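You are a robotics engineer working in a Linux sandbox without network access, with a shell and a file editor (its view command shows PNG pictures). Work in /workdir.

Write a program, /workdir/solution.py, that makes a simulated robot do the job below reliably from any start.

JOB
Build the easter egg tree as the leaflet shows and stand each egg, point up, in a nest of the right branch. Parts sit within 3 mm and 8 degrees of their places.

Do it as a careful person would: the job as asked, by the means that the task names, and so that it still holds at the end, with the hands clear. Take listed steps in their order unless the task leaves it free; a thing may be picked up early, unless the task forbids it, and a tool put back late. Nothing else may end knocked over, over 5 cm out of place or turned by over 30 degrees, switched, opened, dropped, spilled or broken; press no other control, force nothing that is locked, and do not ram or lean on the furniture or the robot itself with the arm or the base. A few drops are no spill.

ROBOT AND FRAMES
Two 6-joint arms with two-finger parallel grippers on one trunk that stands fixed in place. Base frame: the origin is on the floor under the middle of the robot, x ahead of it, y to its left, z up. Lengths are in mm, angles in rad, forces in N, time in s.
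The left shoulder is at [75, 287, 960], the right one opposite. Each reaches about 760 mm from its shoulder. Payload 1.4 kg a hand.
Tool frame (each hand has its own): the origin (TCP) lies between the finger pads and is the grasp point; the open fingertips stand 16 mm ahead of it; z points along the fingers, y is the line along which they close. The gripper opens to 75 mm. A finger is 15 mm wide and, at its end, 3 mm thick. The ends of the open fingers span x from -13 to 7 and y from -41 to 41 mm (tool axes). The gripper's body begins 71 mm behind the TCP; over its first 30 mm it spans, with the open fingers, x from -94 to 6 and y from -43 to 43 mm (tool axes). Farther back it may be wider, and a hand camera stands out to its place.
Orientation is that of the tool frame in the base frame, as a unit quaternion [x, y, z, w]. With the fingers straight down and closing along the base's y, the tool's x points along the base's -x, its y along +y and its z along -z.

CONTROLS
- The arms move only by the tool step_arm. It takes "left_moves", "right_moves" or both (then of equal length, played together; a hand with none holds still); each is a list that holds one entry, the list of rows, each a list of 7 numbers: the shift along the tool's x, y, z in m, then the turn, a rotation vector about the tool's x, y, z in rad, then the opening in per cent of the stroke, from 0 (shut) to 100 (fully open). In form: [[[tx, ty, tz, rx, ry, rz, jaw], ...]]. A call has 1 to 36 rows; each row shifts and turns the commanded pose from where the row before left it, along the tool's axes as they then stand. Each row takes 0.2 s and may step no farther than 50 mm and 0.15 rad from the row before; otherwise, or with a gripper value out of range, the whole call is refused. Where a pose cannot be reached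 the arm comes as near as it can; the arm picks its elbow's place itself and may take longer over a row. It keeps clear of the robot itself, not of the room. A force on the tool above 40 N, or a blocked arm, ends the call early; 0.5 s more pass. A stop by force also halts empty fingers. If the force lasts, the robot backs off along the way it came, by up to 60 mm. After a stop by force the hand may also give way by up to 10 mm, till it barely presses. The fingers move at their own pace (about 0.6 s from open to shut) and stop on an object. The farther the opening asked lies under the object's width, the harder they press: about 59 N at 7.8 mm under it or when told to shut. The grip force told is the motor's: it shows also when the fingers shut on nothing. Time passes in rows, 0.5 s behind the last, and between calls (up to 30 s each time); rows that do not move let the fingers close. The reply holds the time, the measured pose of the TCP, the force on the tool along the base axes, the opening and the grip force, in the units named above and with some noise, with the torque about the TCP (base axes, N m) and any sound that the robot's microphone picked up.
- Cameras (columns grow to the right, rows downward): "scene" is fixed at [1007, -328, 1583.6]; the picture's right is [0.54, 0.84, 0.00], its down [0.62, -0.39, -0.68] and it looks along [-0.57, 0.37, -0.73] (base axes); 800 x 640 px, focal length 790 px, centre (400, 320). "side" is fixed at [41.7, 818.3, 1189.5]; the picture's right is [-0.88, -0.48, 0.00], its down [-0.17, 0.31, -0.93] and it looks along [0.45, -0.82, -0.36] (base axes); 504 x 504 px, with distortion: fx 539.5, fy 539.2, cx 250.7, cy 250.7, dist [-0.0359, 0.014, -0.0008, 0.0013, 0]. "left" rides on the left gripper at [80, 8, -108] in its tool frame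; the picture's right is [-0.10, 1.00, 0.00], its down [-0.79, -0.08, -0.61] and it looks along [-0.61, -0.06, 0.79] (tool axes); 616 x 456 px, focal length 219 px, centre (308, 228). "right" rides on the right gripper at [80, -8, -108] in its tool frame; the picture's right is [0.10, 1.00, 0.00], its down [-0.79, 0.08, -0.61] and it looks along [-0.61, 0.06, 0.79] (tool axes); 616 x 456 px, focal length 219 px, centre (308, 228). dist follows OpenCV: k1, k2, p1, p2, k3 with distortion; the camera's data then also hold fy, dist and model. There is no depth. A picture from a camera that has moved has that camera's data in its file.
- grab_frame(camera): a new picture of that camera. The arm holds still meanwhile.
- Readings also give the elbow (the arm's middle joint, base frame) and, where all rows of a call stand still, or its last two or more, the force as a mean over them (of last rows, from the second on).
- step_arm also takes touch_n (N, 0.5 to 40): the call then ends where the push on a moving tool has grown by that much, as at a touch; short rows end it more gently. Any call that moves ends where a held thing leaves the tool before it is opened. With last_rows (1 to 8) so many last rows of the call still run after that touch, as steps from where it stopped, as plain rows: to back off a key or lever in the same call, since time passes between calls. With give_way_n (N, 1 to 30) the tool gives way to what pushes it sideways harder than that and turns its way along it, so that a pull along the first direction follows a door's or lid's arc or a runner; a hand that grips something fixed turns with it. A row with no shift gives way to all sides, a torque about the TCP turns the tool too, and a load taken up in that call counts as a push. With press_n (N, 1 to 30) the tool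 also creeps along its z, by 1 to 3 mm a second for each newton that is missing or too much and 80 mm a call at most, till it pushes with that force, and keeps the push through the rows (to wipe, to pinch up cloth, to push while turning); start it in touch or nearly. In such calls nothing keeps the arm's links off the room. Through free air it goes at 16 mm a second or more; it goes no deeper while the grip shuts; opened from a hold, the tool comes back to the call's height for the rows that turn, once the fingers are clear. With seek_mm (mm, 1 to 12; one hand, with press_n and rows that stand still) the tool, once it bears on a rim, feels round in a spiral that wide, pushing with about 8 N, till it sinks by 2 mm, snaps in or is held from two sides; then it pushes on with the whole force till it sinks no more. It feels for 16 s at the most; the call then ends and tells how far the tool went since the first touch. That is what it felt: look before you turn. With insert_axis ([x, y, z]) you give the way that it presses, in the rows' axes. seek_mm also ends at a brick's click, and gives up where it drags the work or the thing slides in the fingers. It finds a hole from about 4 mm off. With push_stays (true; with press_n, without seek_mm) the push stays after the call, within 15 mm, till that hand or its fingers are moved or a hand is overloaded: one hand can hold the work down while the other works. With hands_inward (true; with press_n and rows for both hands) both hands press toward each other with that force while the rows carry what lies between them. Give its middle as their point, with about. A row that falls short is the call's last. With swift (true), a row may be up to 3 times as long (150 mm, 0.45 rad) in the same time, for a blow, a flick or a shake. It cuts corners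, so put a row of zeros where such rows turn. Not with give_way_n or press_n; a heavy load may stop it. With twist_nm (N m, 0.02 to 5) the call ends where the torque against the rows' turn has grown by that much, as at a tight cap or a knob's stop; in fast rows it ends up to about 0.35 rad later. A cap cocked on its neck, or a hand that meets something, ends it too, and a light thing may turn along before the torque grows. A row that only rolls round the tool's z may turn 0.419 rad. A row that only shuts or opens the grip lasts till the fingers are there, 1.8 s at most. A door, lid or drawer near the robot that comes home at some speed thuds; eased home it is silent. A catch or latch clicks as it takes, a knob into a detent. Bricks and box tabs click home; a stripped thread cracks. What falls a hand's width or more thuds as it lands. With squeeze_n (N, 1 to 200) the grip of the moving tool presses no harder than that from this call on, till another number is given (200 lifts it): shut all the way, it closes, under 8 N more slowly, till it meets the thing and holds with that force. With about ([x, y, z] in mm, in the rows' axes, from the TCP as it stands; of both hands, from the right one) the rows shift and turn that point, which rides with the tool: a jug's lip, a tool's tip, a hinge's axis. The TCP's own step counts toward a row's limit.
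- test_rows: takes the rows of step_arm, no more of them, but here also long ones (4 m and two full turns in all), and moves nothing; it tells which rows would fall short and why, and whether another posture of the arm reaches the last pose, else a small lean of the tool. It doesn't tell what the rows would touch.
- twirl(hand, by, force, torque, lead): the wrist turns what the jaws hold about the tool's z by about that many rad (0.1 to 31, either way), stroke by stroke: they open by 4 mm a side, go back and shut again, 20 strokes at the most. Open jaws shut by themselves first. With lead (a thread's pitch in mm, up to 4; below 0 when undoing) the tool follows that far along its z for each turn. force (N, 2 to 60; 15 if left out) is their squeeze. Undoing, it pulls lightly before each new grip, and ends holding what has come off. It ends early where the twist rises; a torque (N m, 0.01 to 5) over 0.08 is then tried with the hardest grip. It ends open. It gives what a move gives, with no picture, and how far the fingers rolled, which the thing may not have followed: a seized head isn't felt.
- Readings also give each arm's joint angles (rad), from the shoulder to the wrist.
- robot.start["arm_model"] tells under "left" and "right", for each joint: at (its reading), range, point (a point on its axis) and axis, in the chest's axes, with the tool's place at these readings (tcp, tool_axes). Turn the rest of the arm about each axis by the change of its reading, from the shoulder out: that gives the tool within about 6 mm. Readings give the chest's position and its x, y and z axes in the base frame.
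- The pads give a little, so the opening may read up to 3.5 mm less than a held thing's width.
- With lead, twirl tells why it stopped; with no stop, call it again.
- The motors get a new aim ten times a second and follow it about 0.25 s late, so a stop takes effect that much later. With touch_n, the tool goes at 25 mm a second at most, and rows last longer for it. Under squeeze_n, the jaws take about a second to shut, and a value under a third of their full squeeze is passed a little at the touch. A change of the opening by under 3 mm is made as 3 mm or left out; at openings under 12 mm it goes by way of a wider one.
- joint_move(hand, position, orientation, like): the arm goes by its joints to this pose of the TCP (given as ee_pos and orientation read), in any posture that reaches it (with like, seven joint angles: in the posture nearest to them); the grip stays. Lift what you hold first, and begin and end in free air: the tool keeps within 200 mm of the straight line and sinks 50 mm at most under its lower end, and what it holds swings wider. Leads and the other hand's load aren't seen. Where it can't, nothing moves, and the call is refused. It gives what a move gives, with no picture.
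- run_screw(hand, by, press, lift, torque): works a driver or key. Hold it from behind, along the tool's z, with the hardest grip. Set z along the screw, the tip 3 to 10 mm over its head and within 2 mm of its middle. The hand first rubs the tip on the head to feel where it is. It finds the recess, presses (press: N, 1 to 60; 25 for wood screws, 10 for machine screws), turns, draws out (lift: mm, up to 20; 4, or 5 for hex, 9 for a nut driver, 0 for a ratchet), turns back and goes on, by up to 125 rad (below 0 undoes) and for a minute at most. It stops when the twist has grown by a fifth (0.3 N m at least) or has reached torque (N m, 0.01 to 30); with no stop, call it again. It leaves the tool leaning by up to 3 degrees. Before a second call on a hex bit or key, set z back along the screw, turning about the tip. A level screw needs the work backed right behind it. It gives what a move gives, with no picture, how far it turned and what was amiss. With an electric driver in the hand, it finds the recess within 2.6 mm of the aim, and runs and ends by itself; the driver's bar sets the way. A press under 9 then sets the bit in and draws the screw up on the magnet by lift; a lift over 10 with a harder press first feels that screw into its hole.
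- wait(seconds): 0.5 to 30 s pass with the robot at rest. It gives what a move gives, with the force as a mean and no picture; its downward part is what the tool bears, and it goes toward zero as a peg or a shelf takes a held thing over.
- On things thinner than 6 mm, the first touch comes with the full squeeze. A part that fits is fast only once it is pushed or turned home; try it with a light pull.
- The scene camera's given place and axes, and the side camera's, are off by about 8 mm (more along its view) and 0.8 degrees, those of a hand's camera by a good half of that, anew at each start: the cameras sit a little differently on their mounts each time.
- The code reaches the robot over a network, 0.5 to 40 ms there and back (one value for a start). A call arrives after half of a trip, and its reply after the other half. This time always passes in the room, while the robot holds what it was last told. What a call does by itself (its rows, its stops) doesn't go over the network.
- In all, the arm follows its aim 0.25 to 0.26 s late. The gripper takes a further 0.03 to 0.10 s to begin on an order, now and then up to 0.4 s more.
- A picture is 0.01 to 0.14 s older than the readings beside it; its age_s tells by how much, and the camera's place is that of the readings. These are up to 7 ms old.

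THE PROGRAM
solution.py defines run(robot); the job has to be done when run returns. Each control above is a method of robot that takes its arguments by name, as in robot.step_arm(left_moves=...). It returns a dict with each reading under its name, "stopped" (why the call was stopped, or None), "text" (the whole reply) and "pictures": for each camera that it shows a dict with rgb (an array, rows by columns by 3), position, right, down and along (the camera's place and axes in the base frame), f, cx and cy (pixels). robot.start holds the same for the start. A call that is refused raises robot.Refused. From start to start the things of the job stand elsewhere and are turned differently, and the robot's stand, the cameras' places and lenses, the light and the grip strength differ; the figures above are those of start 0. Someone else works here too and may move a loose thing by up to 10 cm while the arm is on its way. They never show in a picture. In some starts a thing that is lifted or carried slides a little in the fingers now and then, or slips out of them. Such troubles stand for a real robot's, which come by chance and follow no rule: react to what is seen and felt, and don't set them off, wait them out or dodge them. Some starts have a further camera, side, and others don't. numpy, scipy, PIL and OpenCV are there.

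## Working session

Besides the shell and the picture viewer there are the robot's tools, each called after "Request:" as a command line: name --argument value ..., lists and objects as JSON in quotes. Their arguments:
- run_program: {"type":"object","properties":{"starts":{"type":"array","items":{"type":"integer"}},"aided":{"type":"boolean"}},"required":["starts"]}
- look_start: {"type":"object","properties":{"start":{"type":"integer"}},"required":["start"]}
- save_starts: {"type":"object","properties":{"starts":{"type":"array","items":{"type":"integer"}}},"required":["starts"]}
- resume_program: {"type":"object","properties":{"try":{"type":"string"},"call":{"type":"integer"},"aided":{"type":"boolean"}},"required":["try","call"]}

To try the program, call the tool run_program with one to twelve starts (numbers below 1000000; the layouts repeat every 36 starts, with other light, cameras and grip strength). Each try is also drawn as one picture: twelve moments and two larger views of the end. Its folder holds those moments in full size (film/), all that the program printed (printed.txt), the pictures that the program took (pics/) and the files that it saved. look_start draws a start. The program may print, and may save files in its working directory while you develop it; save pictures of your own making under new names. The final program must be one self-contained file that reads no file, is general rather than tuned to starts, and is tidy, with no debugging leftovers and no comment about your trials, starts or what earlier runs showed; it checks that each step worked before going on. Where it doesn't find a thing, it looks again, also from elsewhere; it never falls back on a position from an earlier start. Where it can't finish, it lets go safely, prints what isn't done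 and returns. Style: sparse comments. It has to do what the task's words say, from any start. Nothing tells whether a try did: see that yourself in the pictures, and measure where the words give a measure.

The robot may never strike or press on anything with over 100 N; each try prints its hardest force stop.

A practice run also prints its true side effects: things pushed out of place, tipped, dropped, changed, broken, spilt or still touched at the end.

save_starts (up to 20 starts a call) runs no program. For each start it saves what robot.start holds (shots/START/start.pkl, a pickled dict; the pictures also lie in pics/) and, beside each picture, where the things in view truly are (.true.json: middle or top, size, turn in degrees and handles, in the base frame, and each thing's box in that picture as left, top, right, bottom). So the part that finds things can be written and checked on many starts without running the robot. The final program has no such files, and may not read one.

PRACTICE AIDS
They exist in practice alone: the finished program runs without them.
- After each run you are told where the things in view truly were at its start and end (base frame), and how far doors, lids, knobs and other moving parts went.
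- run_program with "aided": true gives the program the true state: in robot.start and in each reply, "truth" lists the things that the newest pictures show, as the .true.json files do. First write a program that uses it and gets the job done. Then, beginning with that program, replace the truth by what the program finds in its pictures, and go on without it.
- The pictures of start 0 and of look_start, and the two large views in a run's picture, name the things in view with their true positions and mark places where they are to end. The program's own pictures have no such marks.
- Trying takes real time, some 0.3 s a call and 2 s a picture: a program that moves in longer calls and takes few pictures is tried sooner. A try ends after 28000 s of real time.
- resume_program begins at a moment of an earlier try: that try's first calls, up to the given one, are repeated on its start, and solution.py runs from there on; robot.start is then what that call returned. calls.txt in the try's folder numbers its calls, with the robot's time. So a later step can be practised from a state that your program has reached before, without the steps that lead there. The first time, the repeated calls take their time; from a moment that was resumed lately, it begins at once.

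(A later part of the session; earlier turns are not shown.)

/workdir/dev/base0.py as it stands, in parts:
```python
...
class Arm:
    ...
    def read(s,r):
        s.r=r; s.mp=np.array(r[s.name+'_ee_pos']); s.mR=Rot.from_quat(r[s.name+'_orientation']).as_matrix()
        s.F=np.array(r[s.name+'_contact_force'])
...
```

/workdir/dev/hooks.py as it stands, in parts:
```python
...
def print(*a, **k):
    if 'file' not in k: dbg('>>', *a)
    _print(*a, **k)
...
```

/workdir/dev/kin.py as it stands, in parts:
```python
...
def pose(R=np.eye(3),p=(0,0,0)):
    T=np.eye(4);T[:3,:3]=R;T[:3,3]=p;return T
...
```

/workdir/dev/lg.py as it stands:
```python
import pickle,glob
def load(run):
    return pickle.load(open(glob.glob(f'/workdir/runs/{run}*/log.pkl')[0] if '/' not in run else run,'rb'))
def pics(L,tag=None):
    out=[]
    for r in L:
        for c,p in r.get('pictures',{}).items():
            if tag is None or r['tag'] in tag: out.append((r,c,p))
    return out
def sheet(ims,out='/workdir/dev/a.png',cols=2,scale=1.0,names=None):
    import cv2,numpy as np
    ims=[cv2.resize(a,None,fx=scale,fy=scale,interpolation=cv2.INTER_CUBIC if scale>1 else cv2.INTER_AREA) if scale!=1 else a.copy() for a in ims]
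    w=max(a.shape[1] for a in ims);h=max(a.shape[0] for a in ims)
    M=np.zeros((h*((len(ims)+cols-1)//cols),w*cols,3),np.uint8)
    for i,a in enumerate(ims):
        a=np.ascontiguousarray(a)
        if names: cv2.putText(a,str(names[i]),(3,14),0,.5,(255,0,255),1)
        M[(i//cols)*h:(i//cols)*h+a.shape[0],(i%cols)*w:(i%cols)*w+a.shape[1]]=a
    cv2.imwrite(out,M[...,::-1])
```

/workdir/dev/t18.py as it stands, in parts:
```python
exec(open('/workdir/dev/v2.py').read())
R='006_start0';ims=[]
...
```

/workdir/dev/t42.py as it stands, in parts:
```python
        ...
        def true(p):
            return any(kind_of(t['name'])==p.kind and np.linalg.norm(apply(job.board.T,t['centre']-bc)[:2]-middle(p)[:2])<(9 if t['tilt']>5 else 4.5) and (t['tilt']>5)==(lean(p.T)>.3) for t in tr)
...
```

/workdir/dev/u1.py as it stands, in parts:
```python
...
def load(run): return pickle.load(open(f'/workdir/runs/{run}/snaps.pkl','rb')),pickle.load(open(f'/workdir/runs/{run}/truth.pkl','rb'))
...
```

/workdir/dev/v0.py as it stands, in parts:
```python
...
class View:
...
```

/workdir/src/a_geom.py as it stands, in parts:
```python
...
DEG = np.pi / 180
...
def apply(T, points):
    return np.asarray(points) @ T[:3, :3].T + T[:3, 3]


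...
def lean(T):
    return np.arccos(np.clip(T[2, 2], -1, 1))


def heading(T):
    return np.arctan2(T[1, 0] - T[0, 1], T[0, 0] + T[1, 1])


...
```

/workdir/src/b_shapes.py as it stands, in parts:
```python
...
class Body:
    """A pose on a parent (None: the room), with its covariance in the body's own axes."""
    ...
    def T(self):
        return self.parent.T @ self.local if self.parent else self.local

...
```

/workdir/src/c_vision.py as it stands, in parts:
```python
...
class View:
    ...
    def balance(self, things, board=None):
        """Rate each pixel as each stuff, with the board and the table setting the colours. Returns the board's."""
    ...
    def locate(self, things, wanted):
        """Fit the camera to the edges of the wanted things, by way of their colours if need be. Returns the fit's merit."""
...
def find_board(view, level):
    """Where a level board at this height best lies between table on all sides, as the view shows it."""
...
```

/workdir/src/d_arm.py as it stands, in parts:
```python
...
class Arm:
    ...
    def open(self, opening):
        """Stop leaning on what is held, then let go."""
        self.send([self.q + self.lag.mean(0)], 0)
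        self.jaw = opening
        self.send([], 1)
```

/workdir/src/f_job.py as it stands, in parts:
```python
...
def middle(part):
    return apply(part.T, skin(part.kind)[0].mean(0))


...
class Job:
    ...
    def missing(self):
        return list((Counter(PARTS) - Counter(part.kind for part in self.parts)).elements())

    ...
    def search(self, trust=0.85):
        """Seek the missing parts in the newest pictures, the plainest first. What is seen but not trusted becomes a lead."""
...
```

```bash
cd /workdir; sed -n 330,630p src/f_job.py; cat dev/hooks.py
```

```text
            points = part_balls(part.kind, local)[:, :3]
            ringed = not in_ring and self.rings and cdist(self.rings, points).min() < 35
            level = (points[:, 0] < -160).all() if p[2] else (abs(points[:, :2]) < (140, 360)).all()
            if level and not ringed and room.gap(part_balls(part.kind, self.board.T @ local)) > 14:
                ways = 1 if lying or part.kind == 'bird' else 2 if part.kind in REACH else 24
                found.append(Site(self.board, local, 8 * in_ring, ways, []))
        return found

    def rater(self, part, supports):
        return Rater(self.obstacles(part), [self.board, self.table, *supports])

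    def plan(self, part, site):
        """The next move of a part toward its site: straight there, or to where a better hold can be taken."""
        @cache
        def rater(*supports):
            return self.rater(part, supports)

        def move(start, supports, goal):
            return self.best_move(part.kind, start, goal, rater(*supports), rater(*goal.supports))

        def via(best, stands, enough, onward):
            for i, stand in enumerate(stands):
                if best.cost < enough + 12 * i / len(stands):
                    break
                first = move(part.T, under, stand)
                if first.cost + 3 < best.cost and not (stand.near(part) and np.trace(stand.offset(part)) > 3.8):
                    first.cost += 3 + onward(first.end, stand.supports)
                    best = min(best, first, key=lambda option: option.cost)
            return best

        under, halfway, lying = part.chain()[1:3], (part.T[:3, 3] + site.base.T[:3, 3]) / 2, lean(part.T) > 0.8
        stands = self.stands(part, False, halfway)
        nests = [nest for nest in self.nests(REACH, self.parts) if not np.allclose(nest.at(), site.at())] * (part.kind in EGGS)
        best = via(move(part.T, under, site), nests + stands, 7, lambda T, on: min(move(T, on, site).cost, 12 if lying else np.inf))
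        if lying and best.cost > 24:
            best = via(best, self.stands(part, True, halfway), 24, lambda T, on: 15 + min(move(T, on, goal).cost for goal in stands[:40:5]))
        return best

    # Handling

    def confirm(self, arm, part, least):
        """Look at a part that is about to be taken: someone may have moved it."""
        if self.look([arm])[part] < least:
            self.forget(part)
        self.review()
        if part not in self.parts:
            raise Mishap(f'the {part.kind} is not where it was')

    def pick(self, part, move, least):
        arm, grasp, start = move.arm, move.grasp, part.T
        planned, lying, arm.jaw = start @ grasp.T, lean(start) > 0.8, opening_for(grasp)
        self.travel(arm, shifted(planned, UP * HOVER))
        part.loosen((3, 3, 0, 0, 0, 0 if part.kind in EGGS and not lying else 5))
        self.confirm(arm, part, least)
        if part.kind == 'trunk piece':
            fit_spin(self.views, self.things, part)
        grasp = min((other for family in grasps(part.kind, part.T, move.site.ways) for other in family),
                    key=lambda other: np.linalg.norm((part.T @ other.T - planned)[:3] * (1, 1, 1, 0.005)))
        if not np.isfinite(self.easiest_way(arm, part, move.site, grasp.T, grasp.width)[0]):
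            raise Mishap(f'the {part.kind} is turned otherwise than it seemed')
        arm.line(part.T @ grasp.T)
        for _ in range(4):
            self.confirm(arm, part, least - 0.15)
            off = (part.T @ grasp.T - arm.hand.T)[:3, 3]
            if abs(off @ arm.hand.T[:3, 1]) < 2 and abs(off[2]) < 1.8 and np.linalg.norm(off) < 3:
                break
            arm.hit(part.T @ grasp.T, UP * 8)
        arm.shut(20 if part.kind in EGGS else 40)
        if not -4.5 < arm.opening - grasp.width < 3:
            arm.open(opening_for(grasp))
            self.forget(part)
            raise Mishap(f'no hold on the {part.kind}')
        if part.kind in EGGS and not lying and not part.parent:
            place = apply(inv(self.board.T), start[:3, 3]) * (1, 1, 0)
            self.rings = [ring for ring in self.rings if np.linalg.norm(ring - place) > 20] + [place]
        # The pads bring the part to the middle between them.
        tool, point = arm.hand.T, apply(part.T, grasp.point)
        part.put(shifted(part.T, -tool[:3, 1] * apply(inv(tool), point)[1]), (1, 1, 0.4, 1.5, 1.5, 3 * (part.kind not in EGGS) + 0.1))
        arm.held = part
        self.look([arm])
        part.put(part.T, (0.3, 0.3, 0.3, 1, 1, 2), arm.eye)
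        arm.line(shifted(arm.hand.T, UP * HOVER))

    def tool_for(self, arm, T):
        return T @ inv(arm.held.T) @ arm.hand.T

    def track(self, arms, slide, site):
        """Look, allowing for the held part having slid by about `slide` mm, and try wider if it does not fit."""
        arm, part = arms[0], arms[0].held
        part.loosen(np.array([1, 1, 1.5, 1.7, 1.7, 1.7]) * slide)
        if site.base.kind in PEGS:
            site.base.loosen((0.5, 0.5, 0.1, 0, 0, 0))
        if self.look(arms)[part] < (0.45 if part.kind == 'bird' else 0.6) and self.views:
            fit_widely(self.views, self.things, part, arm.hand.T[:3, :3], (5, 0.5, 6, 2, 12, 2))

    def entry_miss(self, arm, tip):
        """How far beside the tip the shoulder alone would bring the held part's socket; its height; the shoulder's way."""
        mouth = arm.held.T[:3, 3]
        arc = np.cross(arm.before[:3, :3] @ turn(2, arm.q[0])[:, 1], mouth - apply(arm.foot, links(arm.q)[0]))
        height = mouth[2] - tip[2, 3]
        return abs((mouth - arc * height / arc[2] - tip[:3, 3]) @ tip[:3, :2]).max(), height, arc / arc[2], -arc[2]

    def enter(self, arms, site, way):
        """Line the held part's socket up with the peg and lower it over the tip, trying round about if it stands on it."""
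        arm = arms[0]
        for offset in [(0, 0), (0, 0), (0.9, 0.9), (-0.9, -0.9), (0.9, -0.9), (-0.9, 0.9)]:
            def tip():
                return site.at(way, site.depth) @ pose((*offset, 0))

            for attempt in range(14):
                arm.hit(self.tool_for(arm, shifted(tip(), 3.5 * self.entry_miss(arm, tip())[2])), UP * 9)
                if self.entry_miss(arm, tip())[0] < 0.7 + 0.04 * attempt or attempt % 5 == 4:
                    self.track(arms, 0.2, site)
                    if self.entry_miss(arm, tip())[0] < 0.55 + 0.04 * attempt:
                        break
            miss, height, _, lever = self.entry_miss(arm, tip())
            if miss < 2.5:
                arm.dip((height + 5) / lever)
                for _ in range(2):
                    if self.entry_miss(arm, tip())[1] > -3:
                        arm.line(self.tool_for(arm, shifted(tip(), -7 * UP)), 5)
                if self.entry_miss(arm, tip())[1] < -3:
                    self.track(arms, 1, site)
                    if self.entry_miss(arm, tip())[1] < -2:
                        return
            arm.line(self.tool_for(arm, shifted(tip(), 10 * UP)))
            self.track(arms, 1, site)
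            for thing in (arm.held, self.tree[-1]):
                if thing.kind in PEGS and self.views:
                    fit_spin(self.views, self.things, thing)
        raise Mishap(f'the {arm.held.kind} does not go on to the peg')

    def easiest_way(self, arm, part, site, hold, width):
        rate = self.rater(part, site.supports)
        return min((rate(arm, site.at(way) @ hold, round(width + SLACK), site.lift, -2), way) for way in range(site.ways))

    def way_into(self, arm, site):
        cost, way = self.easiest_way(arm, arm.held, site, inv(arm.held.T) @ arm.hand.T, arm.opening)
        return way if np.isfinite(cost) else None

    def bring(self, arm, site):
        """Carry the held part to above the site, with the other arm's camera looking across. Returns the turn and the arms."""
        other, arms = self.other(arm), [arm]
        for _ in range(3):
            way = self.way_into(arm, site)
            if way is None:
                raise Mishap(f'the {arm.held.kind} is held awkwardly')
            tool = self.tool_for(arm, site.at(way))
            self.travel(arm, shifted(tool, UP * site.lift))
            if site.base is not self.board and len(arms) == 1:
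                target = site.at(way, site.depth)[:3, 3]
                across, below = unit((target - arm.eye.T[:3, 3]) * (1, 1, 0)), arm.balls(arm.joints(tool, 0, np.inf), self.load(arm))
                arms += [other] * self.watch(other, target, lambda ray: np.linalg.norm(np.cross(ray, across)), below)
            self.track(arms, 1.5, site)
            if arm.held.kind == 'trunk piece' and self.views:
                fit_spin(self.views, self.things, arm.held)
            slid = twist(inv(tool) @ self.tool_for(arm, site.at(way)))
            if np.linalg.norm(slid[:3]) < 8 and np.linalg.norm(slid[3:]) < 8 * DEG:
                break
        return way, arms

    def put(self, arm, site):
        """Seat the held part in the site, let go and see how it sits."""
        part, (way, arms) = arm.held, self.bring(arm, site)
        if site.base.kind in PEGS:
            arm.line(self.tool_for(arm, site.at(way, site.depth + 10)))
            self.track(arms, 0.3, site)
            self.enter(arms, site, way)
        elif site.depth:
            arm.line(self.tool_for(arm, site.at(way, site.depth)))
            self.track(arms, 0.3, site)
            for _ in range(4):
                arm.hit(self.tool_for(arm, site.at(way, 5)), UP * 8)
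                if np.linalg.norm((part.T - site.at(way))[:2, 3]) < 1.2:
                    break
        for extra in (0.5, -0.5, -2):
            arm.line(self.tool_for(arm, site.level(way, extra)), 8)
            self.track(arms, 0.7, site)
            if (part.T - site.at(way))[2, 3] < 2:
                break
        arm.open(arm.opening + SLACK)
        goal, held, arm.held = site.at(way), part.T, None
        free = bool(site.depth) or lean(goal) > 0.8
        part.put(pose(np.r_[held[:2, 3], goal[2, 3]], (held if part.kind in EGGS else goal)[:3, :3]),
                 (1, 1, 1, 2, 2, 3) if free else (2, 2, 0.1, 0.1, 0.1, 5), site.supports[-1] if site.supports else None)
        arm.line(shifted(arm.hand.T, UP * site.lift))
        if self.look(arms)[part] < 0.5 and self.views and free:
            fit_widely(self.views, self.things, part, np.eye(3), (4, 4, 8, 8, 8, 5))
        self.review()

    def set_down(self, arm):
        """Put the held part on the board: upright if the hold allows it, else as it comes."""
        here = arm.held.T[:3, 3]
        for stand in self.stands(arm.held, False, here) + self.stands(arm.held, True, here):
            if self.way_into(arm, stand) is not None:
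                return self.put(arm, stand)
        raise Mishap(f'there is no place to put the {arm.held.kind} down')

    def advance(self, kind, site, attempt):
        """Make one move toward having a part of this kind in the site."""
        if self.holder():
            self.track([self.holder()], 1.5, site)
            return self.set_down(self.holder())
        if kind == 'bird' and attempt == 0:
            for bird in self.loose(kind):
                self.forget(bird)
        self.seek([] if self.loose(kind) else [kind])
        parts = [part for part in self.loose(kind) if site.near(part)] or self.loose(kind)
        if not parts:
            raise Mishap(f'the {kind} is not to be found')
        if site.holds(parts[0], 1 + 0.1 * attempt):
            return
        # What is near the foot goes first: the branches will hang over it.
        for part in sorted(parts, key=lambda part: np.linalg.norm((part.T - self.tree[0].T)[:2, 3])):
            move = self.plan(part, site)
            if np.isfinite(move.cost):
                break
        else:
            self.forget(part)
            raise Mishap(f'no hold takes the {kind} to its place')
        self.pick(part, move, (0.4 if kind == 'bird' else 0.55) - 0.03 * attempt)
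        self.put(move.arm, move.site)

    def fill(self, kind, site):
        for attempt in range(12):
            try:
                self.advance(kind, site, attempt)
            except Mishap as trouble:
                print(trouble)
            arm = self.holder()
            if arm and arm.opening < 8:
                self.forget(arm.held)
            for part in self.loose(kind):
                if not self.holder() and site.holds(part, 1 + 0.1 * attempt):
                    if kind not in EGGS:
                        site.seat(part)
                    self.tree.append(part)
                    self.sites[part] = site
                    return
        raise Mishap(f'the {kind} is not in its place')

    def next_step(self):
        """The kind of part that the leaflet asks for next and its site, or no kind when all are there."""
        under = self.tree[:2] + self.stack
        if len(self.stack) < len(STACK):
            kind, owner = STACK[len(self.stack)], [part for part in under if part.kind in PEGS][-1]
            seat = PEGS[owner.kind][0] + BAR_TOP * (under[-1] is not owner)
            square = heading(inv(owner.T) @ self.board.T)
            yaw = square - wrap(square, np.pi / 2) + np.clip(wrap(square, np.pi / 2), -2.5 * DEG, 2.5 * DEG)
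            yaw += np.pi / 2 * (kind in ('long branch', 'short branch'))
            return kind, Site(owner, upright(UP * seat, yaw), PEGS[owner.kind][1] - seat, SYMMETRY[kind], under[-2:])
        for kind, branch in EGGS.items():
            # The nest that is harder to reach goes first, while the other can still serve for a change of hold.
            supply = np.mean([egg.T[:3, 3] for egg in self.parts if egg.kind == kind] or [UP], 0) * (0, 1, 1)
            for site in sorted(self.nests([branch], self.tree), key=lambda site: -np.linalg.norm(site.at()[:3, 3] - supply)):
                return kind, site
        return None, None

    def inspect(self):
        """Look the tree over from both sides; an egg or the bird that does not sit right counts as loose again."""
        arms = [arm for arm in self.arms if self.watch(arm, self.tree[0].T[:3, 3] + UP * 130, lambda ray: abs(ray[1]))]
        tops = [part for part in self.tree if part.kind in EGGS or part.kind == 'bird']
        for part in tops:
            part.loosen((0.7, 0.7, 0.7, 2, 2, 0))
        self.look(arms)
        self.review()
        self.tree = [part for part in self.tree if part not in tops or self.sites[part].holds(part, 1.3)]

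    def build(self):
        self.survey()
        self.seek(PARTS)
        if not self.tree:
            raise Mishap('the foot is not to be found')
        for _ in range(24):
            if not self.next_step()[0]:
                self.inspect()
            if not self.next_step()[0]:
                return
            self.fill(*self.next_step())
        raise Mishap('not all parts stay in their places')

    def withdraw(self):
        for arm in self.arms:
            try:
                if arm.held:
                    self.set_down(arm)
                arm.follow(self.way(arm, arm.park))
            except Mishap as trouble:
                print(trouble)


def run(robot):
    job = Job(robot)
    try:
        job.build()
    except Mishap as trouble:
        print(f'Not done: {trouble}. Not on the tree:', ', '.join((Counter(PARTS) - Counter(part.kind for part in job.tree)).elements()))
    job.withdraw()


# ---------------- dev hooks
import pickle as _pk, time as _tm, traceback as _tb
_LOG = open('log.txt', 'w'); _SN = []; _J = [None]; _N = [0, 0]
np.set_printoptions(precision=1, suppress=True, linewidth=220)
def dbg(*a):
    print('[%d %.0fs]' % (_N[0], _T[0]), *a, file=_LOG, flush=True)
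_T = [0.0]; _TRUTH = [None]; _TR = {}; _CAP = 1300
class _Rob:
    def __init__(s, r): s.r = r; s.start = r.start; s.Refused = r.Refused
    def __getattr__(s, n):
        f = getattr(s.r, n)
        def g(**k):
            _N[0] += 1
            out = f(**k)
            _T[0] = out.get('time', _T[0])
            if n == 'grab_frame': _N[1] += 1; _TRUTH[0] = out.get('truth'); _TR[_N[1]] = out.get('truth')
            if _T[0] > _CAP: raise TimeoutError('cap')
            if out.get('stopped') or 'sound' in out.get('text', '').lower(): dbg('REPLY', n, out.get('stopped'), [l for l in out['text'].split('\n') if 'sound' in l.lower()])
            return out
        return g
def _state(job):
    bodies = [job.board] + job.parts + [a.hand for a in job.arms] + [a.eye for a in job.arms]
    return dict(bodies=[(getattr(b, 'kind', 'eye'), b.local.copy(), b.cov.copy(), bodies.index(b.parent) if b.parent in bodies else None) for b in bodies],
                tree=[bodies.index(p) for p in job.tree], sites={bodies.index(p): (bodies.index(x.base), x.local, x.depth, x.ways) for p, x in job.sites.items() if p in bodies and x.base in bodies}, rings=list(job.rings), call=_N[0], pic=_N[1],
                arms=[{k: (v.copy() if hasattr(v, 'copy') else v) for k, v in vars(a).items() if k not in ('robot', 'eye', 'hand', 'held')} | dict(held=bodies.index(a.held) if a.held in bodies else None, reply={k: v for k, v in a.reply.items() if k not in ('pictures', 'arm_model', 'truth')}) for a in job.arms])
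def _wrap(cls, name, after=None, before=None):
    f = getattr(cls, name)
    def g(s, *a, **k):
        t = _tm.process_time(); b = before(s, *a, **k) if before else None
        out = f(s, *a, **k)
        if after: after(s, out, b, _tm.process_time() - t, *a, **k)
        return out
    setattr(cls, name, g)
def _pp(T): return '%s lean %.1f hd %.1f' % (T[:3, 3], lean(T) / DEG, heading(T) / DEG)
def _short(k): return ''.join(w[0] for w in k.split()) if ' ' in k else k[:2]
_MER = []
_wrap(View, 'locate', lambda s, o, b, t, *a: _MER.append(o))
_ft = fit_tipping
def fit_tipping(views, things, thing):
    T = thing.T; _ft(views, things, thing); dbg('  tipping', thing.kind, twist(inv(T) @ thing.T)[3:] / DEG)
_fs = fit_spin
def fit_spin(views, things, thing):
    T = thing.T; _fs(views, things, thing); dbg('  spin', thing.kind, 'by %.1f' % (twist(inv(T) @ thing.T)[5] / DEG), 'hd %.1f' % (heading(thing.T) / DEG))
_fw = fit_widely
def fit_widely(views, things, thing, *a):
    T = thing.T; s = _fw(views, things, thing, *a); d = twist(inv(T) @ thing.T)
    dbg('  wide', thing.kind, 'share %.2f' % s, d[:3], d[3:] / DEG); return s
def _look_b(s, arms):
    _MER.clear(); _SN.append(dict(before=_state(s), arms=[a.name for a in arms])); return [a.eye.T for a in arms], [a.held.local if a.held else None for a in arms]
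def _look_a(s, seen, b, t, arms):
    _SN[-1]['after'] = _state(s)
    d = [twist(inv(e) @ a.eye.T) for e, a in zip(b[0], arms)]
    hd = ['held %s %s' % (twist(inv(h) @ a.held.local)[:3], twist(inv(h) @ a.held.local)[3:] / DEG) for h, a in zip(b[1], arms) if h is not None and a.held]
    seen = s.seen
    dbg('look#%d' % (len(_SN) - 1), *['%s %.1fmm %.1fdeg m%.2f' % (a.name[0], np.linalg.norm(x[:3]), np.linalg.norm(x[3:]) / DEG, m) for a, x, m in zip(arms, d, _MER)], *hd,
        ' '.join('%s:%d/%.0f' % (_short(k.kind), v[0], v[1] * 100) for k, v in seen.items() if v[0] > 15 and (v[1] < 0.6 or k.parent in [a.eye for a in arms] and k.kind != 'hand')), '%.1fs' % t)
_wrap(Job, 'look', _look_a, _look_b)
def _search_a(s, out, b, t, *a):
    dbg('search %.1fs' % t, 'missing', s.missing(), '; '.join('%s %s' % (_short(p.kind), _pp(inv(s.board.T) @ p.T)) for p in s.parts if p not in b))
_wrap(Job, 'search', _search_a, lambda s, *a: list(s.parts))
_wrap(Job, 'survey', lambda s, *a: (dbg('board', _pp(s.board.T), 'hands', [twist(a.mount @ a.hand.local)[:3] for a in s.arms]), _SN.append(dict(after=_state(s), arms=['left', 'right']))))
def _plan_a(s, m, b, t, part, site):
    dbg('plan %.1fs' % t, part.kind, _pp(part.T), 'cost %.1f' % m.cost, *([m.arm.name, 'to', m.site.base.kind, m.end[:3, 3], 'tilt %.0f rough %d' % (np.arcsin(m.grasp.T[2, 0]) / DEG, m.grasp.rough)] if np.isfinite(m.cost) else []))
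_wrap(Job, 'plan', _plan_a)
_wrap(Job, 'entry_miss', lambda s, o, b, t, arm, tip: dbg('  miss %.2f h %.1f' % o[:2], np.round((arm.held.T[:3, 3] - o[2] * o[1] - tip[:3, 3])[:2], 2).tolist()) if _tb.extract_stack()[-3].line.startswith(('if self.entry',)) else None)
def _force(a): return np.array(a.reply[a.name + '_contact_force'])
_wrap(Arm, 'line', lambda s, o, b, t, T, *a, **k: dbg('  line', s.name[0], 'err', (s.hand.T - T)[:3, 3], 'F', _force(s)))
_wrap(Arm, 'hit', lambda s, o, b, t, T, *a, **k: dbg('  hit', s.name[0], 'err', (s.hand.T - T)[:3, 3]))
_wrap(Arm, 'dip', lambda s, o, b, t, *a: dbg('  dip', s.name[0], 'moved', (s.hand.T - b)[:3, 3], 'F', _force(s)), lambda s, *a: s.hand.T)
_wrap(Arm, 'shut', lambda s, o, b, t, *a: dbg('  grip', s.name[0], a, s.opening, s.reply[s.name + '_gripper_force']))
_wrap(Arm, 'open', lambda s, o, b, t, *a: dbg('  open', s.name[0], a, s.opening))
_wrap(Job, 'watch', lambda s, o, b, t, arm, target, *a, **k: dbg('watch %.1fs' % t, arm.name, o, 'eye-target', arm.eye.T[:3, 3] - target))
_wrap(Job, 'travel', lambda s, o, b, t, arm, T, *a, **k: dbg('travel %.1fs' % t, arm.name, 'err', (arm.tool(arm.q) - T)[:3, 3]))
_wrap(Job, 'forget', None, lambda s, p: dbg('FORGET', p.kind, _pp(p.T)))
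_wrap(Job, 'put', lambda s, o, b, t, arm, site: dbg('PUT', b.kind, 'on', site.base.kind, _pp(inv(site.at()) @ b.T), 'holds', site.holds(b), '| tree leans', np.array([lean(p.T) / DEG for p in s.tree[2:]])), lambda s, arm, site: arm.held)
_wrap(Job, '__init__', lambda s, *a: _J.__setitem__(0, s))
_wrap(Job, 'inspect', lambda s, *a: dbg('INSPECT', '; '.join('%s %s' % (_short(p.kind), _pp(x.offset(p))) for p, x in s.sites.items() if p in s.parts)))
_print = print
def print(*a, **k):
    if 'file' not in k: dbg('>>', *a)
    _print(*a, **k)
_run = run
def run(robot):
    try:
        _run(_Rob(robot))
    except Exception:
        dbg(_tb.format_exc()); _print('CRASH', _tb.format_exc()[-300:])
    finally:
        if _J[0]: _SN.append(dict(after=_state(_J[0]), arms=[]))
        _pk.dump(_SN, open('snaps.pkl', 'wb')); _pk.dump(_TR, open('truth.pkl', 'wb'))
```

View /workdir/start0/pics/000_scene.png

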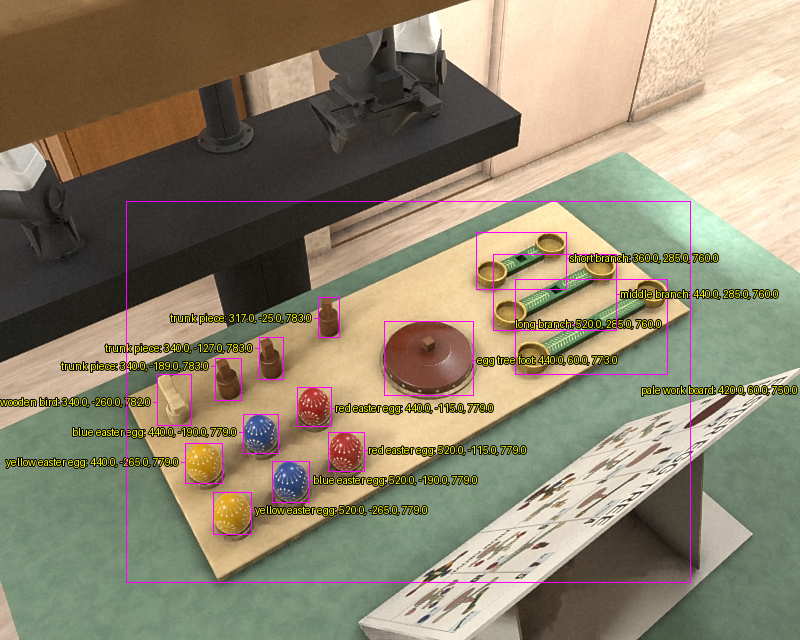

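```bash
cd /workdir; ls shots | tr '\n' ' '; echo; ls runs | tail -30 | tr '\n' ' '; ls dev; cat dev/t41.py; cat dev/v2.py; cat dev/dry.py
```

```text
0 1 10 102 11 12 13 14 15 16 17 18 19 2 20 21 22 23 24 25 26 27 28 29 3 30 31 32 33 34 35 36 37 38 4 40 43 45 49 5 50 51 53 6 63 66 7 76 78 8 86 89 9 90 92 97 
004_start27 004_start4 005_start0 005_start1 005_start3 005_start6 006_start0 007_start0 008_start0 009_start0 009_start13 009_start15 009_start20 009_start27 009_start3 009_start6 009_start8 010_start27 011_start36 011_start37 011_start38 011_start40 011_start43 011_start45 011_start49 011_start50 011_start51 011_start53 011_start63 011_start66 a.png
a.txt
b.png
b1.py
b_shapes_param.py
base0.py
base1.py
cal.py
clean.py
col.npy
d1.py
d2.py
d3.py
d4.py
d5.py
dry.py
dry.txt
dryall.sh
ed.py
expA.py
fk.py
hooks.py
kin.py
leaf.png
lg.py
list.py
m_scene0.png
m_scene1.png
m_scene2.png
mkres.py
mont.py
px.pkl
res.py
s1.py
s2.py
s3.py
s4.py
s5.py
t1.py
t10.py
t10.txt
t11.py
t12.py
t13.py
t14.py
t15.py
t16.py
t16a.txt
t17.py
t18.py
t19.py
t2.py
t20.py
t21.py
t22.py
t23.py
t24.py
t25.py
t3.py
t30.py
t31.py
t32.py
t33.py
t34.py
t4.py
t40.py
t41.py
t42.py
t43.py
t5.py
t6.py
t7.py
t7.txt
t8.py
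t9.py
u1.py
u2.py
u3.py
u4.py
u5.py
u6.py
v0.py
v1.py
v2.py
# search from scratch in single views of run 009, compared with the truth
exec(open('/workdir/dev/t34.py').read().split('def cases')[0])
def kind_of(n): return n.replace(' easter','').replace('pale work ','').replace('egg tree ','').replace('wooden ','')
GOOD={0:62,3:100,13:20,15:60,27:24,8:16,6:30,20:36}
tot=Counter();_add=Job.add;_find=find;TR={}
def find(*a):
    f=_find(*a)
    if f: TR[f.thing]=f
    return f
for s in map(int,sys.argv[1:]):
    run=f'009_start{s}';last={};tr=truth(s);bc=np.array(next(t['centre'] for t in tr if 'board' in t['name']));bc[2]=752
    for k in range(0,GOOD[s]):
        job,arms=restore(run,k);new=[a for a in arms if a.name not in last or np.linalg.norm(a.q-last[a.name])>0.8]
        if not new or any(a.held for a in job.arms) or k>2 and k%2: continue
        for a in arms: last[a.name]=a.q
        job.views=views_of(job,arms)
        for a,v in zip(arms,job.views): v.balance(job.things,a.tone)
        if k==0: job.tree=[]
        job.parts=list(job.tree);old=list(job.parts);t=time.process_time();job.search();t=time.process_time()-t
        out=[]
        for p in job.parts:
            if p in old or p.kind=='peg' or p.parent: continue
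            d=min(np.linalg.norm(apply(job.board.T,t['centre']-bc)[:2]-middle(p)[:2])+100*((t['tilt']>5)!=(lean(p.T)>.3)) for t in tr if kind_of(t['name'])==p.kind)
            f=TR[p]
            if d>(9 if lean(p.T)>1 else 5): out.append('FALSE %s %.0f lean %.0f trust %.2f shown %.2f'%(p.kind,d,lean(p.T)/DEG,f.trust,f.shown));tot['false']+=1
            else: tot['ok']+=1
        if k==0: out+=['missing',job.missing(),'leads',[(l.kind,round(TR[l].trust,2)) for l in job.leads]]
        if out: print(s,k,'%.0fs'%t,*out,flush=True)
print(tot)
import pickle,json,sys,time,glob,os
for _f in ('a_geom','b_shapes','c_vision','d_arm','e_plan','f_job'): exec(compile(open(f'/workdir/src/{_f}.py').read(),_f,'exec'))
sys.path.insert(0,'/workdir/dev')
from lg import sheet
np.set_printoptions(precision=2,suppress=True,linewidth=200)
def rundir(r): return glob.glob(f'/workdir/runs/{r}')[0]
def picture(run,call,cam):
    f=sorted((x for x in glob.glob(f'{rundir(run)}/pics/*.png') if '/000_' not in x),key=lambda x:int(os.path.basename(x).split('_')[0]))[call-1][:-4];assert cam in f[-6:],f;p=json.load(open(f+'.json'));p['rgb']=cv2.imread(f+'.png')[...,::-1].copy();return p
class Replay:
    class Refused(Exception): pass
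    def __init__(s,run,call): s.run,s.call=run,call
    def grab_frame(s,camera):
        s.call+=1;return {'pictures':{camera:picture(s.run,s.call,camera)}}
_snaps={}
def snaps(run):
    if run not in _snaps: _snaps[run]=pickle.load(open(rundir(run)+'/snaps.pkl','rb'))
    return _snaps[run]
def restore(run,k,which='after'):
    sn=snaps(run)[k];st=sn[which];job=Job.__new__(Job);B=[]
    for kind,local,cov,par in st['bodies']:
        b=Body(local) if kind=='eye' else Thing(kind,local,np.ones(6));b.local,b.cov=local.copy(),cov.copy();B.append(b)
    for b,x in zip(B,st['bodies']): b.parent=B[x[3]] if x[3] is not None else None
    job.board,job.parts,job.tree,job.rings=B[0],B[1:-4],[B[i] for i in st['tree']],list(st['rings']);job.arms=[];job.furnish();job.views=[];job.leads=[];job.sites={B[i]:Site(B[x[0]],x[1],x[2],x[3],[]) for i,x in st.get("sites",{}).items()}
    for b,c in zip(B,st.get('checked',[])): b.checked=c
    for k_,v in st.get('job',{}).items(): setattr(job,k_,v)
    job.robot=Replay(run,sn['before']['pic'] if 'before' in sn else st['pic']-2)
    for i,d in enumerate(st['arms']):
        a=Arm.__new__(Arm);vars(a).update({k:(v.copy() if hasattr(v,'copy') else v) for k,v in d.items()});a.hand,a.eye=B[-4+i],B[-2+i];a.held=B[d['held']] if d['held'] is not None else None;a.hand.solids=hand_shape(a.opening);a.robot=job.robot;job.arms.append(a)
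    return job,[a for n in sn['arms'] for a in job.arms if a.name==n]
def overlay(view,things,centre=None,half=60,size=500,draw=True,gamma=1):
    H,W=view.raw.shape[:2]
    if centre is None: s=size/W*1.0;o=np.zeros(2);wh=(size,int(H*s))
    else: s=size/2/half;o=view.project(np.array(centre,float))-half;wh=(size,size)
    a=cv2.warpAffine(view.raw,np.array([[s,0,-o[0]*s],[0,s,-o[1]*s]]),wh,flags=cv2.INTER_CUBIC if s>1 else cv2.INTER_AREA)
    if gamma!=1: a=np.uint8(255*(a/255.)**gamma)
    if draw:
        m=view.outline(things,things)
        for p in (m.u-o)*s: cv2.circle(a,tuple(map(int,np.round(p*8))),10 if s>2 else 5,(255,0,255) if s<=2 else (0,255,255),-1,cv2.LINE_AA,3)
    return a
def views_of(job,arms):
    out=[]
    for a in arms:
        p=job.robot.grab_frame(a.name)['pictures'][a.name];v=View(p,a.eye);v.raw=p['rgb'];out.append(v)
    return out
# kinematic dry run with perfect sight
import sys,os,pickle,json,glob,time
os.makedirs('/tmp/dry%d'%os.getpid(),exist_ok=True);os.chdir('/tmp/dry%d'%os.getpid())
exec(compile(open('/workdir/dev/clean.py').read(),'/workdir/dev/clean.py','exec'))
np.set_printoptions(precision=1,suppress=True,linewidth=200)
def kind_of(n): return n.replace(' easter','').replace('pale work ','').replace('egg tree ','').replace('wooden ','')
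def true_pose(o):
    k=kind_of(o['name']);c=np.array(o['centre'])
    if o['tilt']<5: return upright([c[0],c[1],752],0 if k=='board' else (o['yaw']+90*(k=='bird'))*DEG)
    R=turn(2,o['yaw']*DEG)@(turn(1,np.pi/2)@turn(2,.3) if k!='bird' else turn(0,99*DEG))
    if k=='trunk piece' and c[1]>-200 and c[0]<400 and R[0,2]>0: R=turn(2,np.pi)@R
    P=np.concatenate([s.points for s in SHAPES[k]])@R.T
    if FLIP: R=turn(2,FLIP*DEG)@R;P=P@turn(2,FLIP*DEG).T
    t=c-(P.min(0)+P.max(0))/2;t[2]=(740 if c[2]<760 else 752)-P[:,2].min()
    return pose(t,R)
class Mock:
    class Refused(Exception): pass
    def __init__(s,st):
        s.start=pickle.load(open(f'/workdir/shots/{st}/start.pkl','rb'));tr={}
        for f in glob.glob(f'/workdir/shots/{st}/pics/*.true.json'):
            for o in json.load(open(f))['things']: tr[tuple(o['centre'])]=o
        s.tr=list(tr.values());s.t=0;s.calls=0;s.pics=0
class Dry(Job):
    def survey(s):
        for o in s.robot.tr:
            k=kind_of(o['name'])
            if k=='board': s.board.local=true_pose(o)
            elif k in SHAPES: s.parts.append(Thing(k,true_pose(o),np.ones(6)))
        f=s.loose('foot')[0];s.tree=[f,Thing('peg',upright(f.T[:3,3]),np.ones(6),f)];s.parts.append(s.tree[1])
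        for a in s.arms: a.follow([a.home]);a.doubt*=0.01
    def look(s,arms):
        s.robot.pics+=len(arms);return {t:1 for t in s.things}
    def plan(s,part,site):
        m=Job.plan(s,part,site);m.goal=site;return m
    def review(s,*a):
        s.parts+=GONE;GONE.clear();s.leads=[]
    def forget(s,p):
        T=p.T;Job.forget(s,p);p.local=T;GONE.append(p)
    def pick(s,part,m,least):
        W[0]=m.grasp.width
        if VERB or m.cost>12: LOG.append('%s %s c%.0f%s t%.0f%s'%(part.kind.split()[0],m.arm.name[0],m.cost,'*'*(m.site is not m.goal),np.arcsin(m.grasp.T[2,0])/DEG,' rough'*m.grasp.rough))
        N[0]+=1
        Job.pick(s,part,m,least)
    def watch(s,arm,t,*a,**k):
        o=Job.watch(s,arm,t,*a,**k);d=np.linalg.norm(arm.eye.T[:3,3]-t)
        if not o or d>300: LOG.append('watch %s %.0f'%(o,d))
        return o
def fit_spin(*a): pass
FLIP=float(os.environ.get('FLIP',0));GONE=[];W=[0];N=[0];VERB=os.environ.get('V')
def send(s,aims,rest,**o):
    n=0
    for aim in aims:
        w=twist(inv(forward(s.q))@forward(aim));n+=int(max(np.linalg.norm(w[:3])/48,np.linalg.norm(w[3:])/.145))+1
        s.q=np.clip(s.q,aim-s.lag[1],aim-s.lag[0])
    s.robot.t+=.2*(n+rest)+.5;s.robot.calls+=1
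    s.opening=s.jaw if s.jaw else W[0];s.predict()
Arm.send=send
def print(*a):
    if 'placed' not in a: LOG.append('!'+' '.join(map(str,a)))
    if sum(l[0]=='!' for l in LOG)>2: raise KeyError('many')
if __name__=='__main__':
  for st in map(int,sys.argv[1:]):
    LOG=[];GONE.clear();N[0]=0;t0=time.time();rb=Mock(st);j=Dry(rb)
    try: j.build();j.withdraw()
    except (Mishap,KeyError) as e: LOG.append('FAIL '+str(e))
    sys.stdout.write('%d: picks %d sim %.0fs pics %d cpu %.0fs | %s\n'%(st,N[0],rb.t,rb.pics,time.time()-t0,' | '.join(LOG)));sys.stdout.flush()
```

```bash
cd /workdir; export OMP_NUM_THREADS=1; cat > dev/w1.py <<'E'
import pickle,glob,numpy as np,json,cv2
np.set_printoptions(precision=2,suppress=True,linewidth=200)
S=sorted(int(x.split('/')[-1]) for x in glob.glob('/workdir/shots/*'))
ims=[]
for s in S:
    try: st=pickle.load(open(f'/workdir/shots/{s}/start.pkl','rb'))
    except Exception as e: print(s,'none');continue
    p=st['pictures']['scene']
    if s%3==0: print(s,list(st['pictures']),np.array(p['position']),np.array(p['along']),p['rgb'].shape,round(p['f']),[k for k in p if k not in('rgb','position','right','down','along','f','cx','cy')])
    ims.append(cv2.resize(p['rgb'][...,::-1],(200,160),interpolation=cv2.INTER_AREA))
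while len(ims)%8: ims.append(ims[0]*0)
cv2.imwrite('/workdir/dev/a.png',np.vstack([np.hstack(ims[i:i+8]) for i in range(0,len(ims),8)]))
E
python3 dev/w1.py
```

```text
0 ['scene', 'right', 'left', 'side'] [1007.  -328.  1583.6] [-0.57  0.37 -0.73] (640, 800, 3) 790 ['age_s']
3 ['scene', 'right', 'left', 'side'] [ 660.6 -956.7 1802.9] [-0.15  0.73 -0.67] (640, 800, 3) 879 ['age_s']
6 ['scene', 'right', 'left', 'side'] [ 186.8 1017.1 1667.2] [ 0.23 -0.75 -0.62] (640, 800, 3) 879 ['age_s']
9 ['scene', 'right', 'left', 'side'] [ 707.3 -914.  1833.6] [-0.21  0.68 -0.71] (640, 800, 3) 879 ['age_s']
12 ['scene', 'right', 'left', 'side'] [ 490.2  676.6 1514. ] [-0.1  -0.66 -0.74] (640, 800, 3) 680 ['age_s']
15 ['scene', 'right', 'left', 'side'] [ 604.1  685.6 1570.6] [-0.28 -0.5  -0.82] (640, 800, 3) 668 ['age_s']
18 ['scene', 'right', 'left', 'side'] [ 973.5 -608.9 1483.3] [-0.57  0.56 -0.61] (640, 800, 3) 650 ['age_s']
21 ['scene', 'right', 'left', 'side'] [ 502.6  749.3 1583.8] [-0.18 -0.55 -0.81] (640, 800, 3) 670 ['age_s']
24 ['scene', 'right', 'left', 'side'] [ 592.4 -764.5 1467.9] [-0.27  0.7  -0.66] (640, 800, 3) 731 ['age_s']
27 ['scene', 'right', 'left', 'side'] [  -4.   864.7 1392.1] [ 0.33 -0.76 -0.56] (640, 800, 3) 797 ['age_s']
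30 ['scene', 'right', 'left', 'side'] [  77.9 -465.9 1663.9] [ 0.3   0.45 -0.84] (640, 800, 3) 616 ['age_s']
33 ['scene', 'right', 'left', 'side'] [ 627.1 -604.6 1690.7] [-0.2   0.5  -0.84] (640, 800, 3) 704 ['age_s']
36 ['scene', 'right', 'left', 'side'] [ 726.7 -715.2 1499.6] [-0.4   0.66 -0.63] (640, 800, 3) 759 ['age_s']
45 ['scene', 'right', 'left', 'side'] [ 645.2 -709.6 1540.1] [-0.22  0.71 -0.67] (640, 800, 3) 828 ['age_s']
51 ['scene', 'right', 'left', 'side'] [ 982.9 -162.  1604.6] [-0.58  0.3  -0.76] (640, 800, 3) 879 ['age_s']
63 ['scene', 'right', 'left', 'side'] [ 672.7 -564.1 1583.5] [-0.31  0.61 -0.73] (640, 800, 3) 871 ['age_s']
66 ['scene', 'right', 'left', 'side'] [ 548.5 -693.6 1581. ] [-0.08  0.66 -0.75] (640, 800, 3) 722 ['age_s']
78 ['scene', 'right', 'left', 'side'] [  13.6 1008.3 1602.9] [ 0.4  -0.72 -0.56] (640, 800, 3) 879 ['age_s']
90 ['scene', 'right', 'left', 'side'] [ 281.1 -624.  1661.9] [ 0.14  0.64 -0.76] (640, 800, 3) 879 ['age_s']
102 ['scene', 'right', 'left', 'side'] [ 844.1 -693.3 1466.2] [-0.34  0.7  -0.63] (640, 800, 3) 840 ['age_s']
```

View /workdir/dev/a.png

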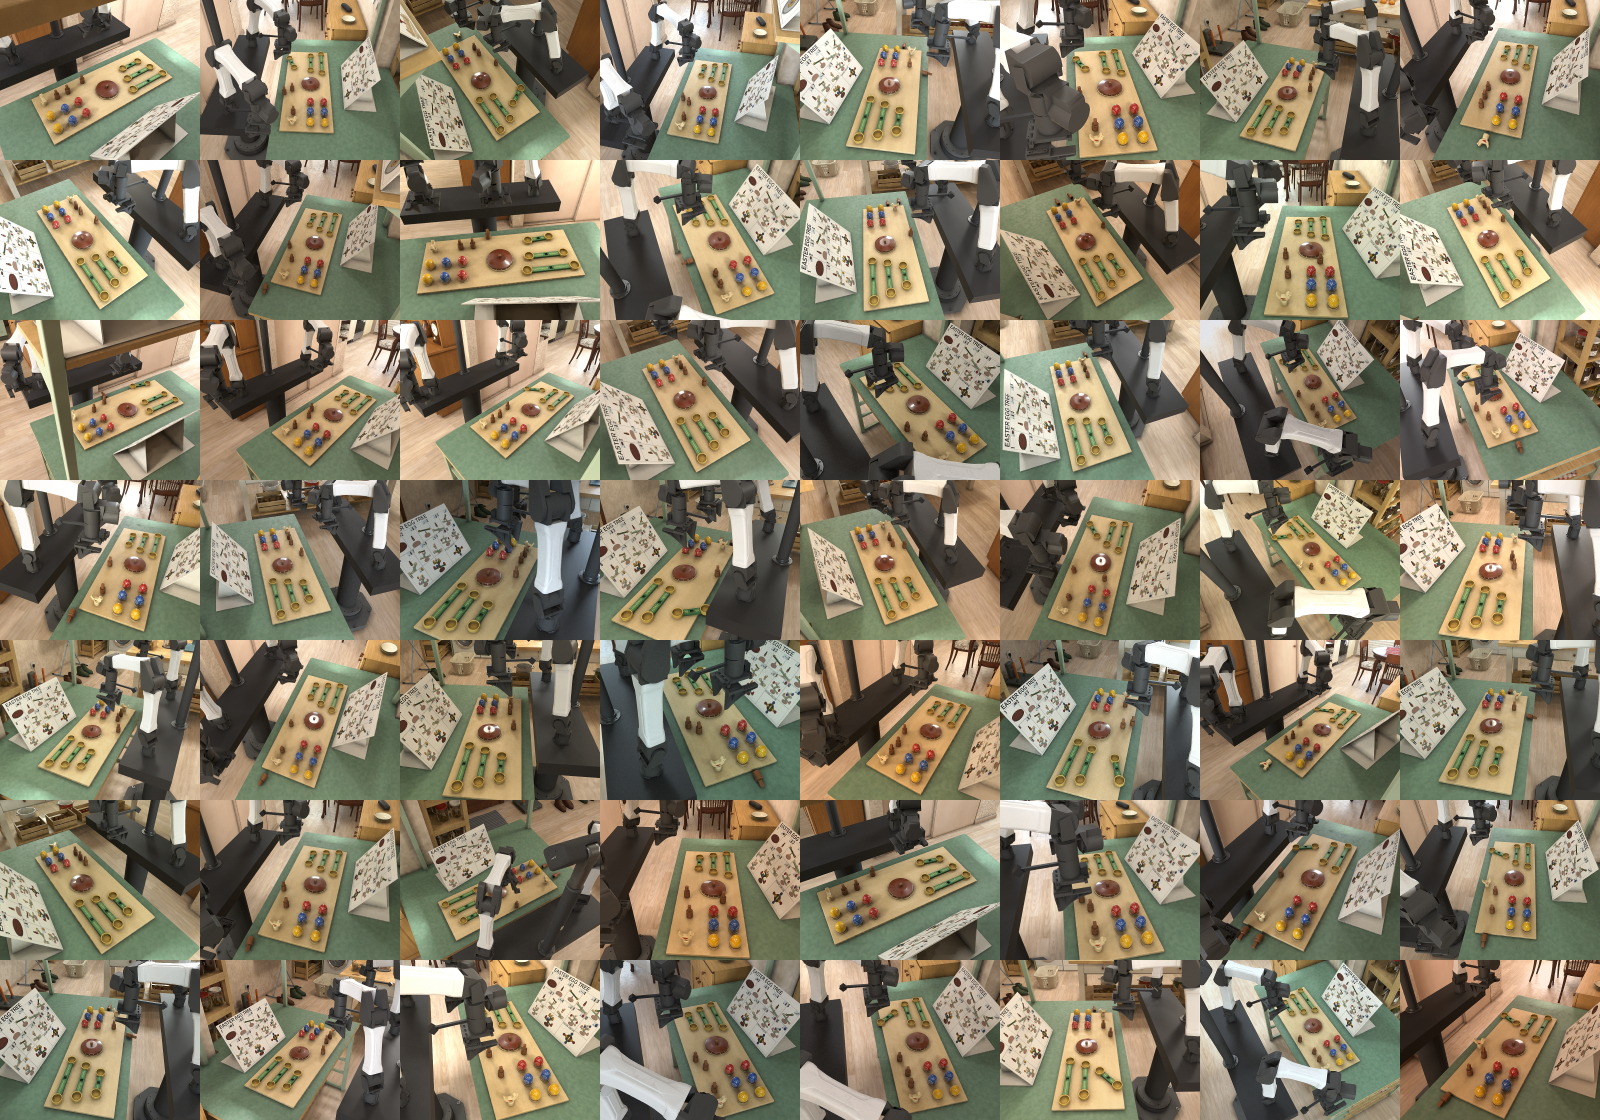

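```bash
cd /workdir; export OMP_NUM_THREADS=1; cp -r src src_v3; cat > dev/w2.py <<'E'
exec(open('/workdir/dev/v2.py').read())
def kind_of(n): return n.replace(' easter','').replace('pale work ','').replace('egg tree ','').replace('wooden ','')
def truth(st):
    tr={}
    for f in glob.glob(f'/workdir/shots/{st}/pics/*.true.json'):
        for o in json.load(open(f))['things']: tr[tuple(o['centre'])]=o
    return list(tr.values())
S=sorted(int(x.split('/')[-1]) for x in glob.glob('/workdir/shots/*'))
def cam(p): return pose(p['position'],Rotation.from_matrix(np.c_[p['right'],p['down'],p['along']]).as_matrix())
if __name__=='__main__':
  out=[]
  for s in S:
    st=pickle.load(open(f'/workdir/shots/{s}/start.pkl','rb'));p=st['pictures']['scene'];v=View(p,Body(cam(p)))
    t=time.process_time();T,tone=find_board(v,752.);bc=next(np.array(t['centre']) for t in truth(s) if 'board' in t['name'])
    out.append('%d:(%d,%d,%d)'%(s,*(T[:2,3]-bc[:2]),heading(T)/DEG))
  print(' '.join(out),time.process_time()-t)
E
python3 dev/w2.py
```

```text
0:(5,20,3) 1:(-10,5,0) 2:(-5,20,0) 3:(15,-40,0) 4:(5,-5,0) 5:(-20,-10,0) 6:(15,20,0) 7:(0,0,0) 8:(5,-15,0) 9:(10,-5,0) 10:(-30,10,3) 11:(5,-10,0) 12:(-10,10,0) 13:(10,-20,0) 14:(0,-10,0) 15:(-5,-5,0) 16:(-10,20,-3) 17:(20,-15,0) 18:(-10,20,0) 19:(-5,5,3) 20:(5,-15,0) 21:(0,10,0) 22:(10,5,0) 23:(-5,-10,0) 24:(15,0,0) 25:(5,10,0) 26:(-10,15,0) 27:(15,5,0) 28:(5,5,0) 29:(-10,5,0) 30:(-15,-15,0) 31:(0,20,0) 32:(0,20,0) 33:(0,15,3) 34:(-5,30,0) 35:(0,-15,0) 36:(20,-5,0) 37:(5,5,0) 38:(5,0,0) 40:(5,-15,0) 43:(0,10,0) 45:(-10,-15,0) 49:(-30,5,0) 50:(10,20,-3) 51:(0,-15,0) 53:(10,-15,0) 63:(-10,-10,0) 66:(5,-10,0) 76:(-10,-5,0) 78:(5,5,0) 86:(0,0,0) 89:(20,5,-3) 90:(5,-10,0) 92:(0,10,0) 97:(0,-20,0) 102:(10,10,-3) 0.6326257380000015
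```

```bash
cd /workdir; export OMP_NUM_THREADS=1; cat > dev/w3.py <<'E'
exec(open('/workdir/dev/w2.py').read().split("if __name__")[0])
class Rb:
    def __init__(s,st): s.start=st
tot=Counter();_find=find;TR={}
def find(*a):
    f=_find(*a)
    if f: TR[f.thing]=f
    return f
for s in map(int,sys.argv[1:]):
    st=pickle.load(open(f'/workdir/shots/{s}/start.pkl','rb'));p=st['pictures']['scene'];job=Job(Rb(st))
    eye=Body(cam(p),(10,10,10,1,1,1));v=View(p,eye)
    t=time.process_time();job.board.local,tone=find_board(v,752.)
    tone=v.balance(job.things,tone);m=v.locate(job.things,[job.board]);tone=v.balance(job.things,tone)
    job.views=[v];job.search();t=time.process_time()-t
    tr=truth(s);bc=np.array(next(t['centre'] for t in tr if 'board' in t['name']));bc[2]=752;out=[];ds=[]
    for q in job.parts:
        if q.kind=='peg': continue
        d=min(np.linalg.norm(apply(job.board.T,t['centre']-bc)[:2]-middle(q)[:2])+100*((t['tilt']>5)!=(lean(q.T)>.3)) for t in tr if kind_of(t['name'])==q.kind)
        if d>(12 if lean(q.T)>1 else 8): out.append('FALSE %s %.0f lean %.0f trust %.2f'%(q.kind,d,lean(q.T)/DEG,TR[q].trust));tot['false']+=1
        else: tot['ok']+=1;ds.append(d)
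    print(s,'%.0fs m%.2f err %.1f'%(t,m,max(ds,default=0)),*out,'missing',[k[:6] for k in job.missing()],'leads',[(l.kind[:6],round(float(TR[l].trust),2)) for l in job.leads],flush=True)
print(tot)
E
(python3 dev/w3.py 0 1 2 3 4 5 6 7 9 11 13 16 > dev/a.txt &  python3 dev/w3.py 20 22 23 27 30 35 40 50 53 66 76 102 > dev/b.txt; wait); cat dev/a.txt dev/b.txt
```

```text
0 12s m0.45 err 4.8 missing ['bird'] leads []
1 8s m0.50 err 4.7 missing [] leads []
2 8s m0.40 err 4.5 missing ['bird'] leads []
3 7s m0.47 err 4.5 missing [] leads []
4 12s m0.34 err 4.4 missing [] leads []
5 10s m0.45 err 4.6 missing ['trunk ', 'trunk '] leads [('trunk ', 0.54)]
6 12s m0.32 err 5.3 missing ['bird'] leads []
7 10s m0.53 err 8.2 missing [] leads []
9 8s m0.51 err 4.5 missing [] leads []
11 9s m0.52 err 5.1 missing ['short ', 'bird'] leads [('short ', 0.45)]
13 10s m0.45 err 5.1 missing [] leads []
16 11s m0.34 err 7.6 missing ['bird'] leads []
Counter({'ok': 160})
20 9s m0.39 err 4.3 FALSE short branch 110 lean 0 trust 0.98 missing ['middle', 'trunk ', 'bird'] leads []
22 8s m0.32 err 6.0 missing ['middle', 'short ', 'bird'] leads [('short ', 0.61)]
23 10s m0.42 err 2.8 missing ['foot', 'long b', 'middle', 'short '] leads [('middle', 0.44), ('short ', 0.36), ('foot', 0.29), ('long b', 0.29)]
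27 11s m0.25 err 5.5 missing ['yellow', 'trunk ', 'trunk '] leads [('trunk ', 0.61), ('yellow', 0.59)]
30 9s m0.30 err 3.9 missing ['trunk ', 'bird'] leads []
35 12s m0.29 err 5.9 FALSE red egg 109 lean 92 trust 1.36 missing ['long b'] leads [('long b', 0.71)]
40 13s m0.38 err 4.9 missing [] leads []
50 11s m0.47 err 4.8 missing [] leads []
53 9s m0.42 err 5.0 missing ['short ', 'trunk '] leads [('trunk ', 0.75)]
66 8s m0.48 err 4.5 missing ['short '] leads []
76 11s m0.42 err 4.7 missing ['bird'] leads []
102 10s m0.48 err 3.6 FALSE bird 14 lean 0 trust 1.29 missing ['long b', 'middle'] leads []
Counter({'ok': 143, 'false': 3})
```

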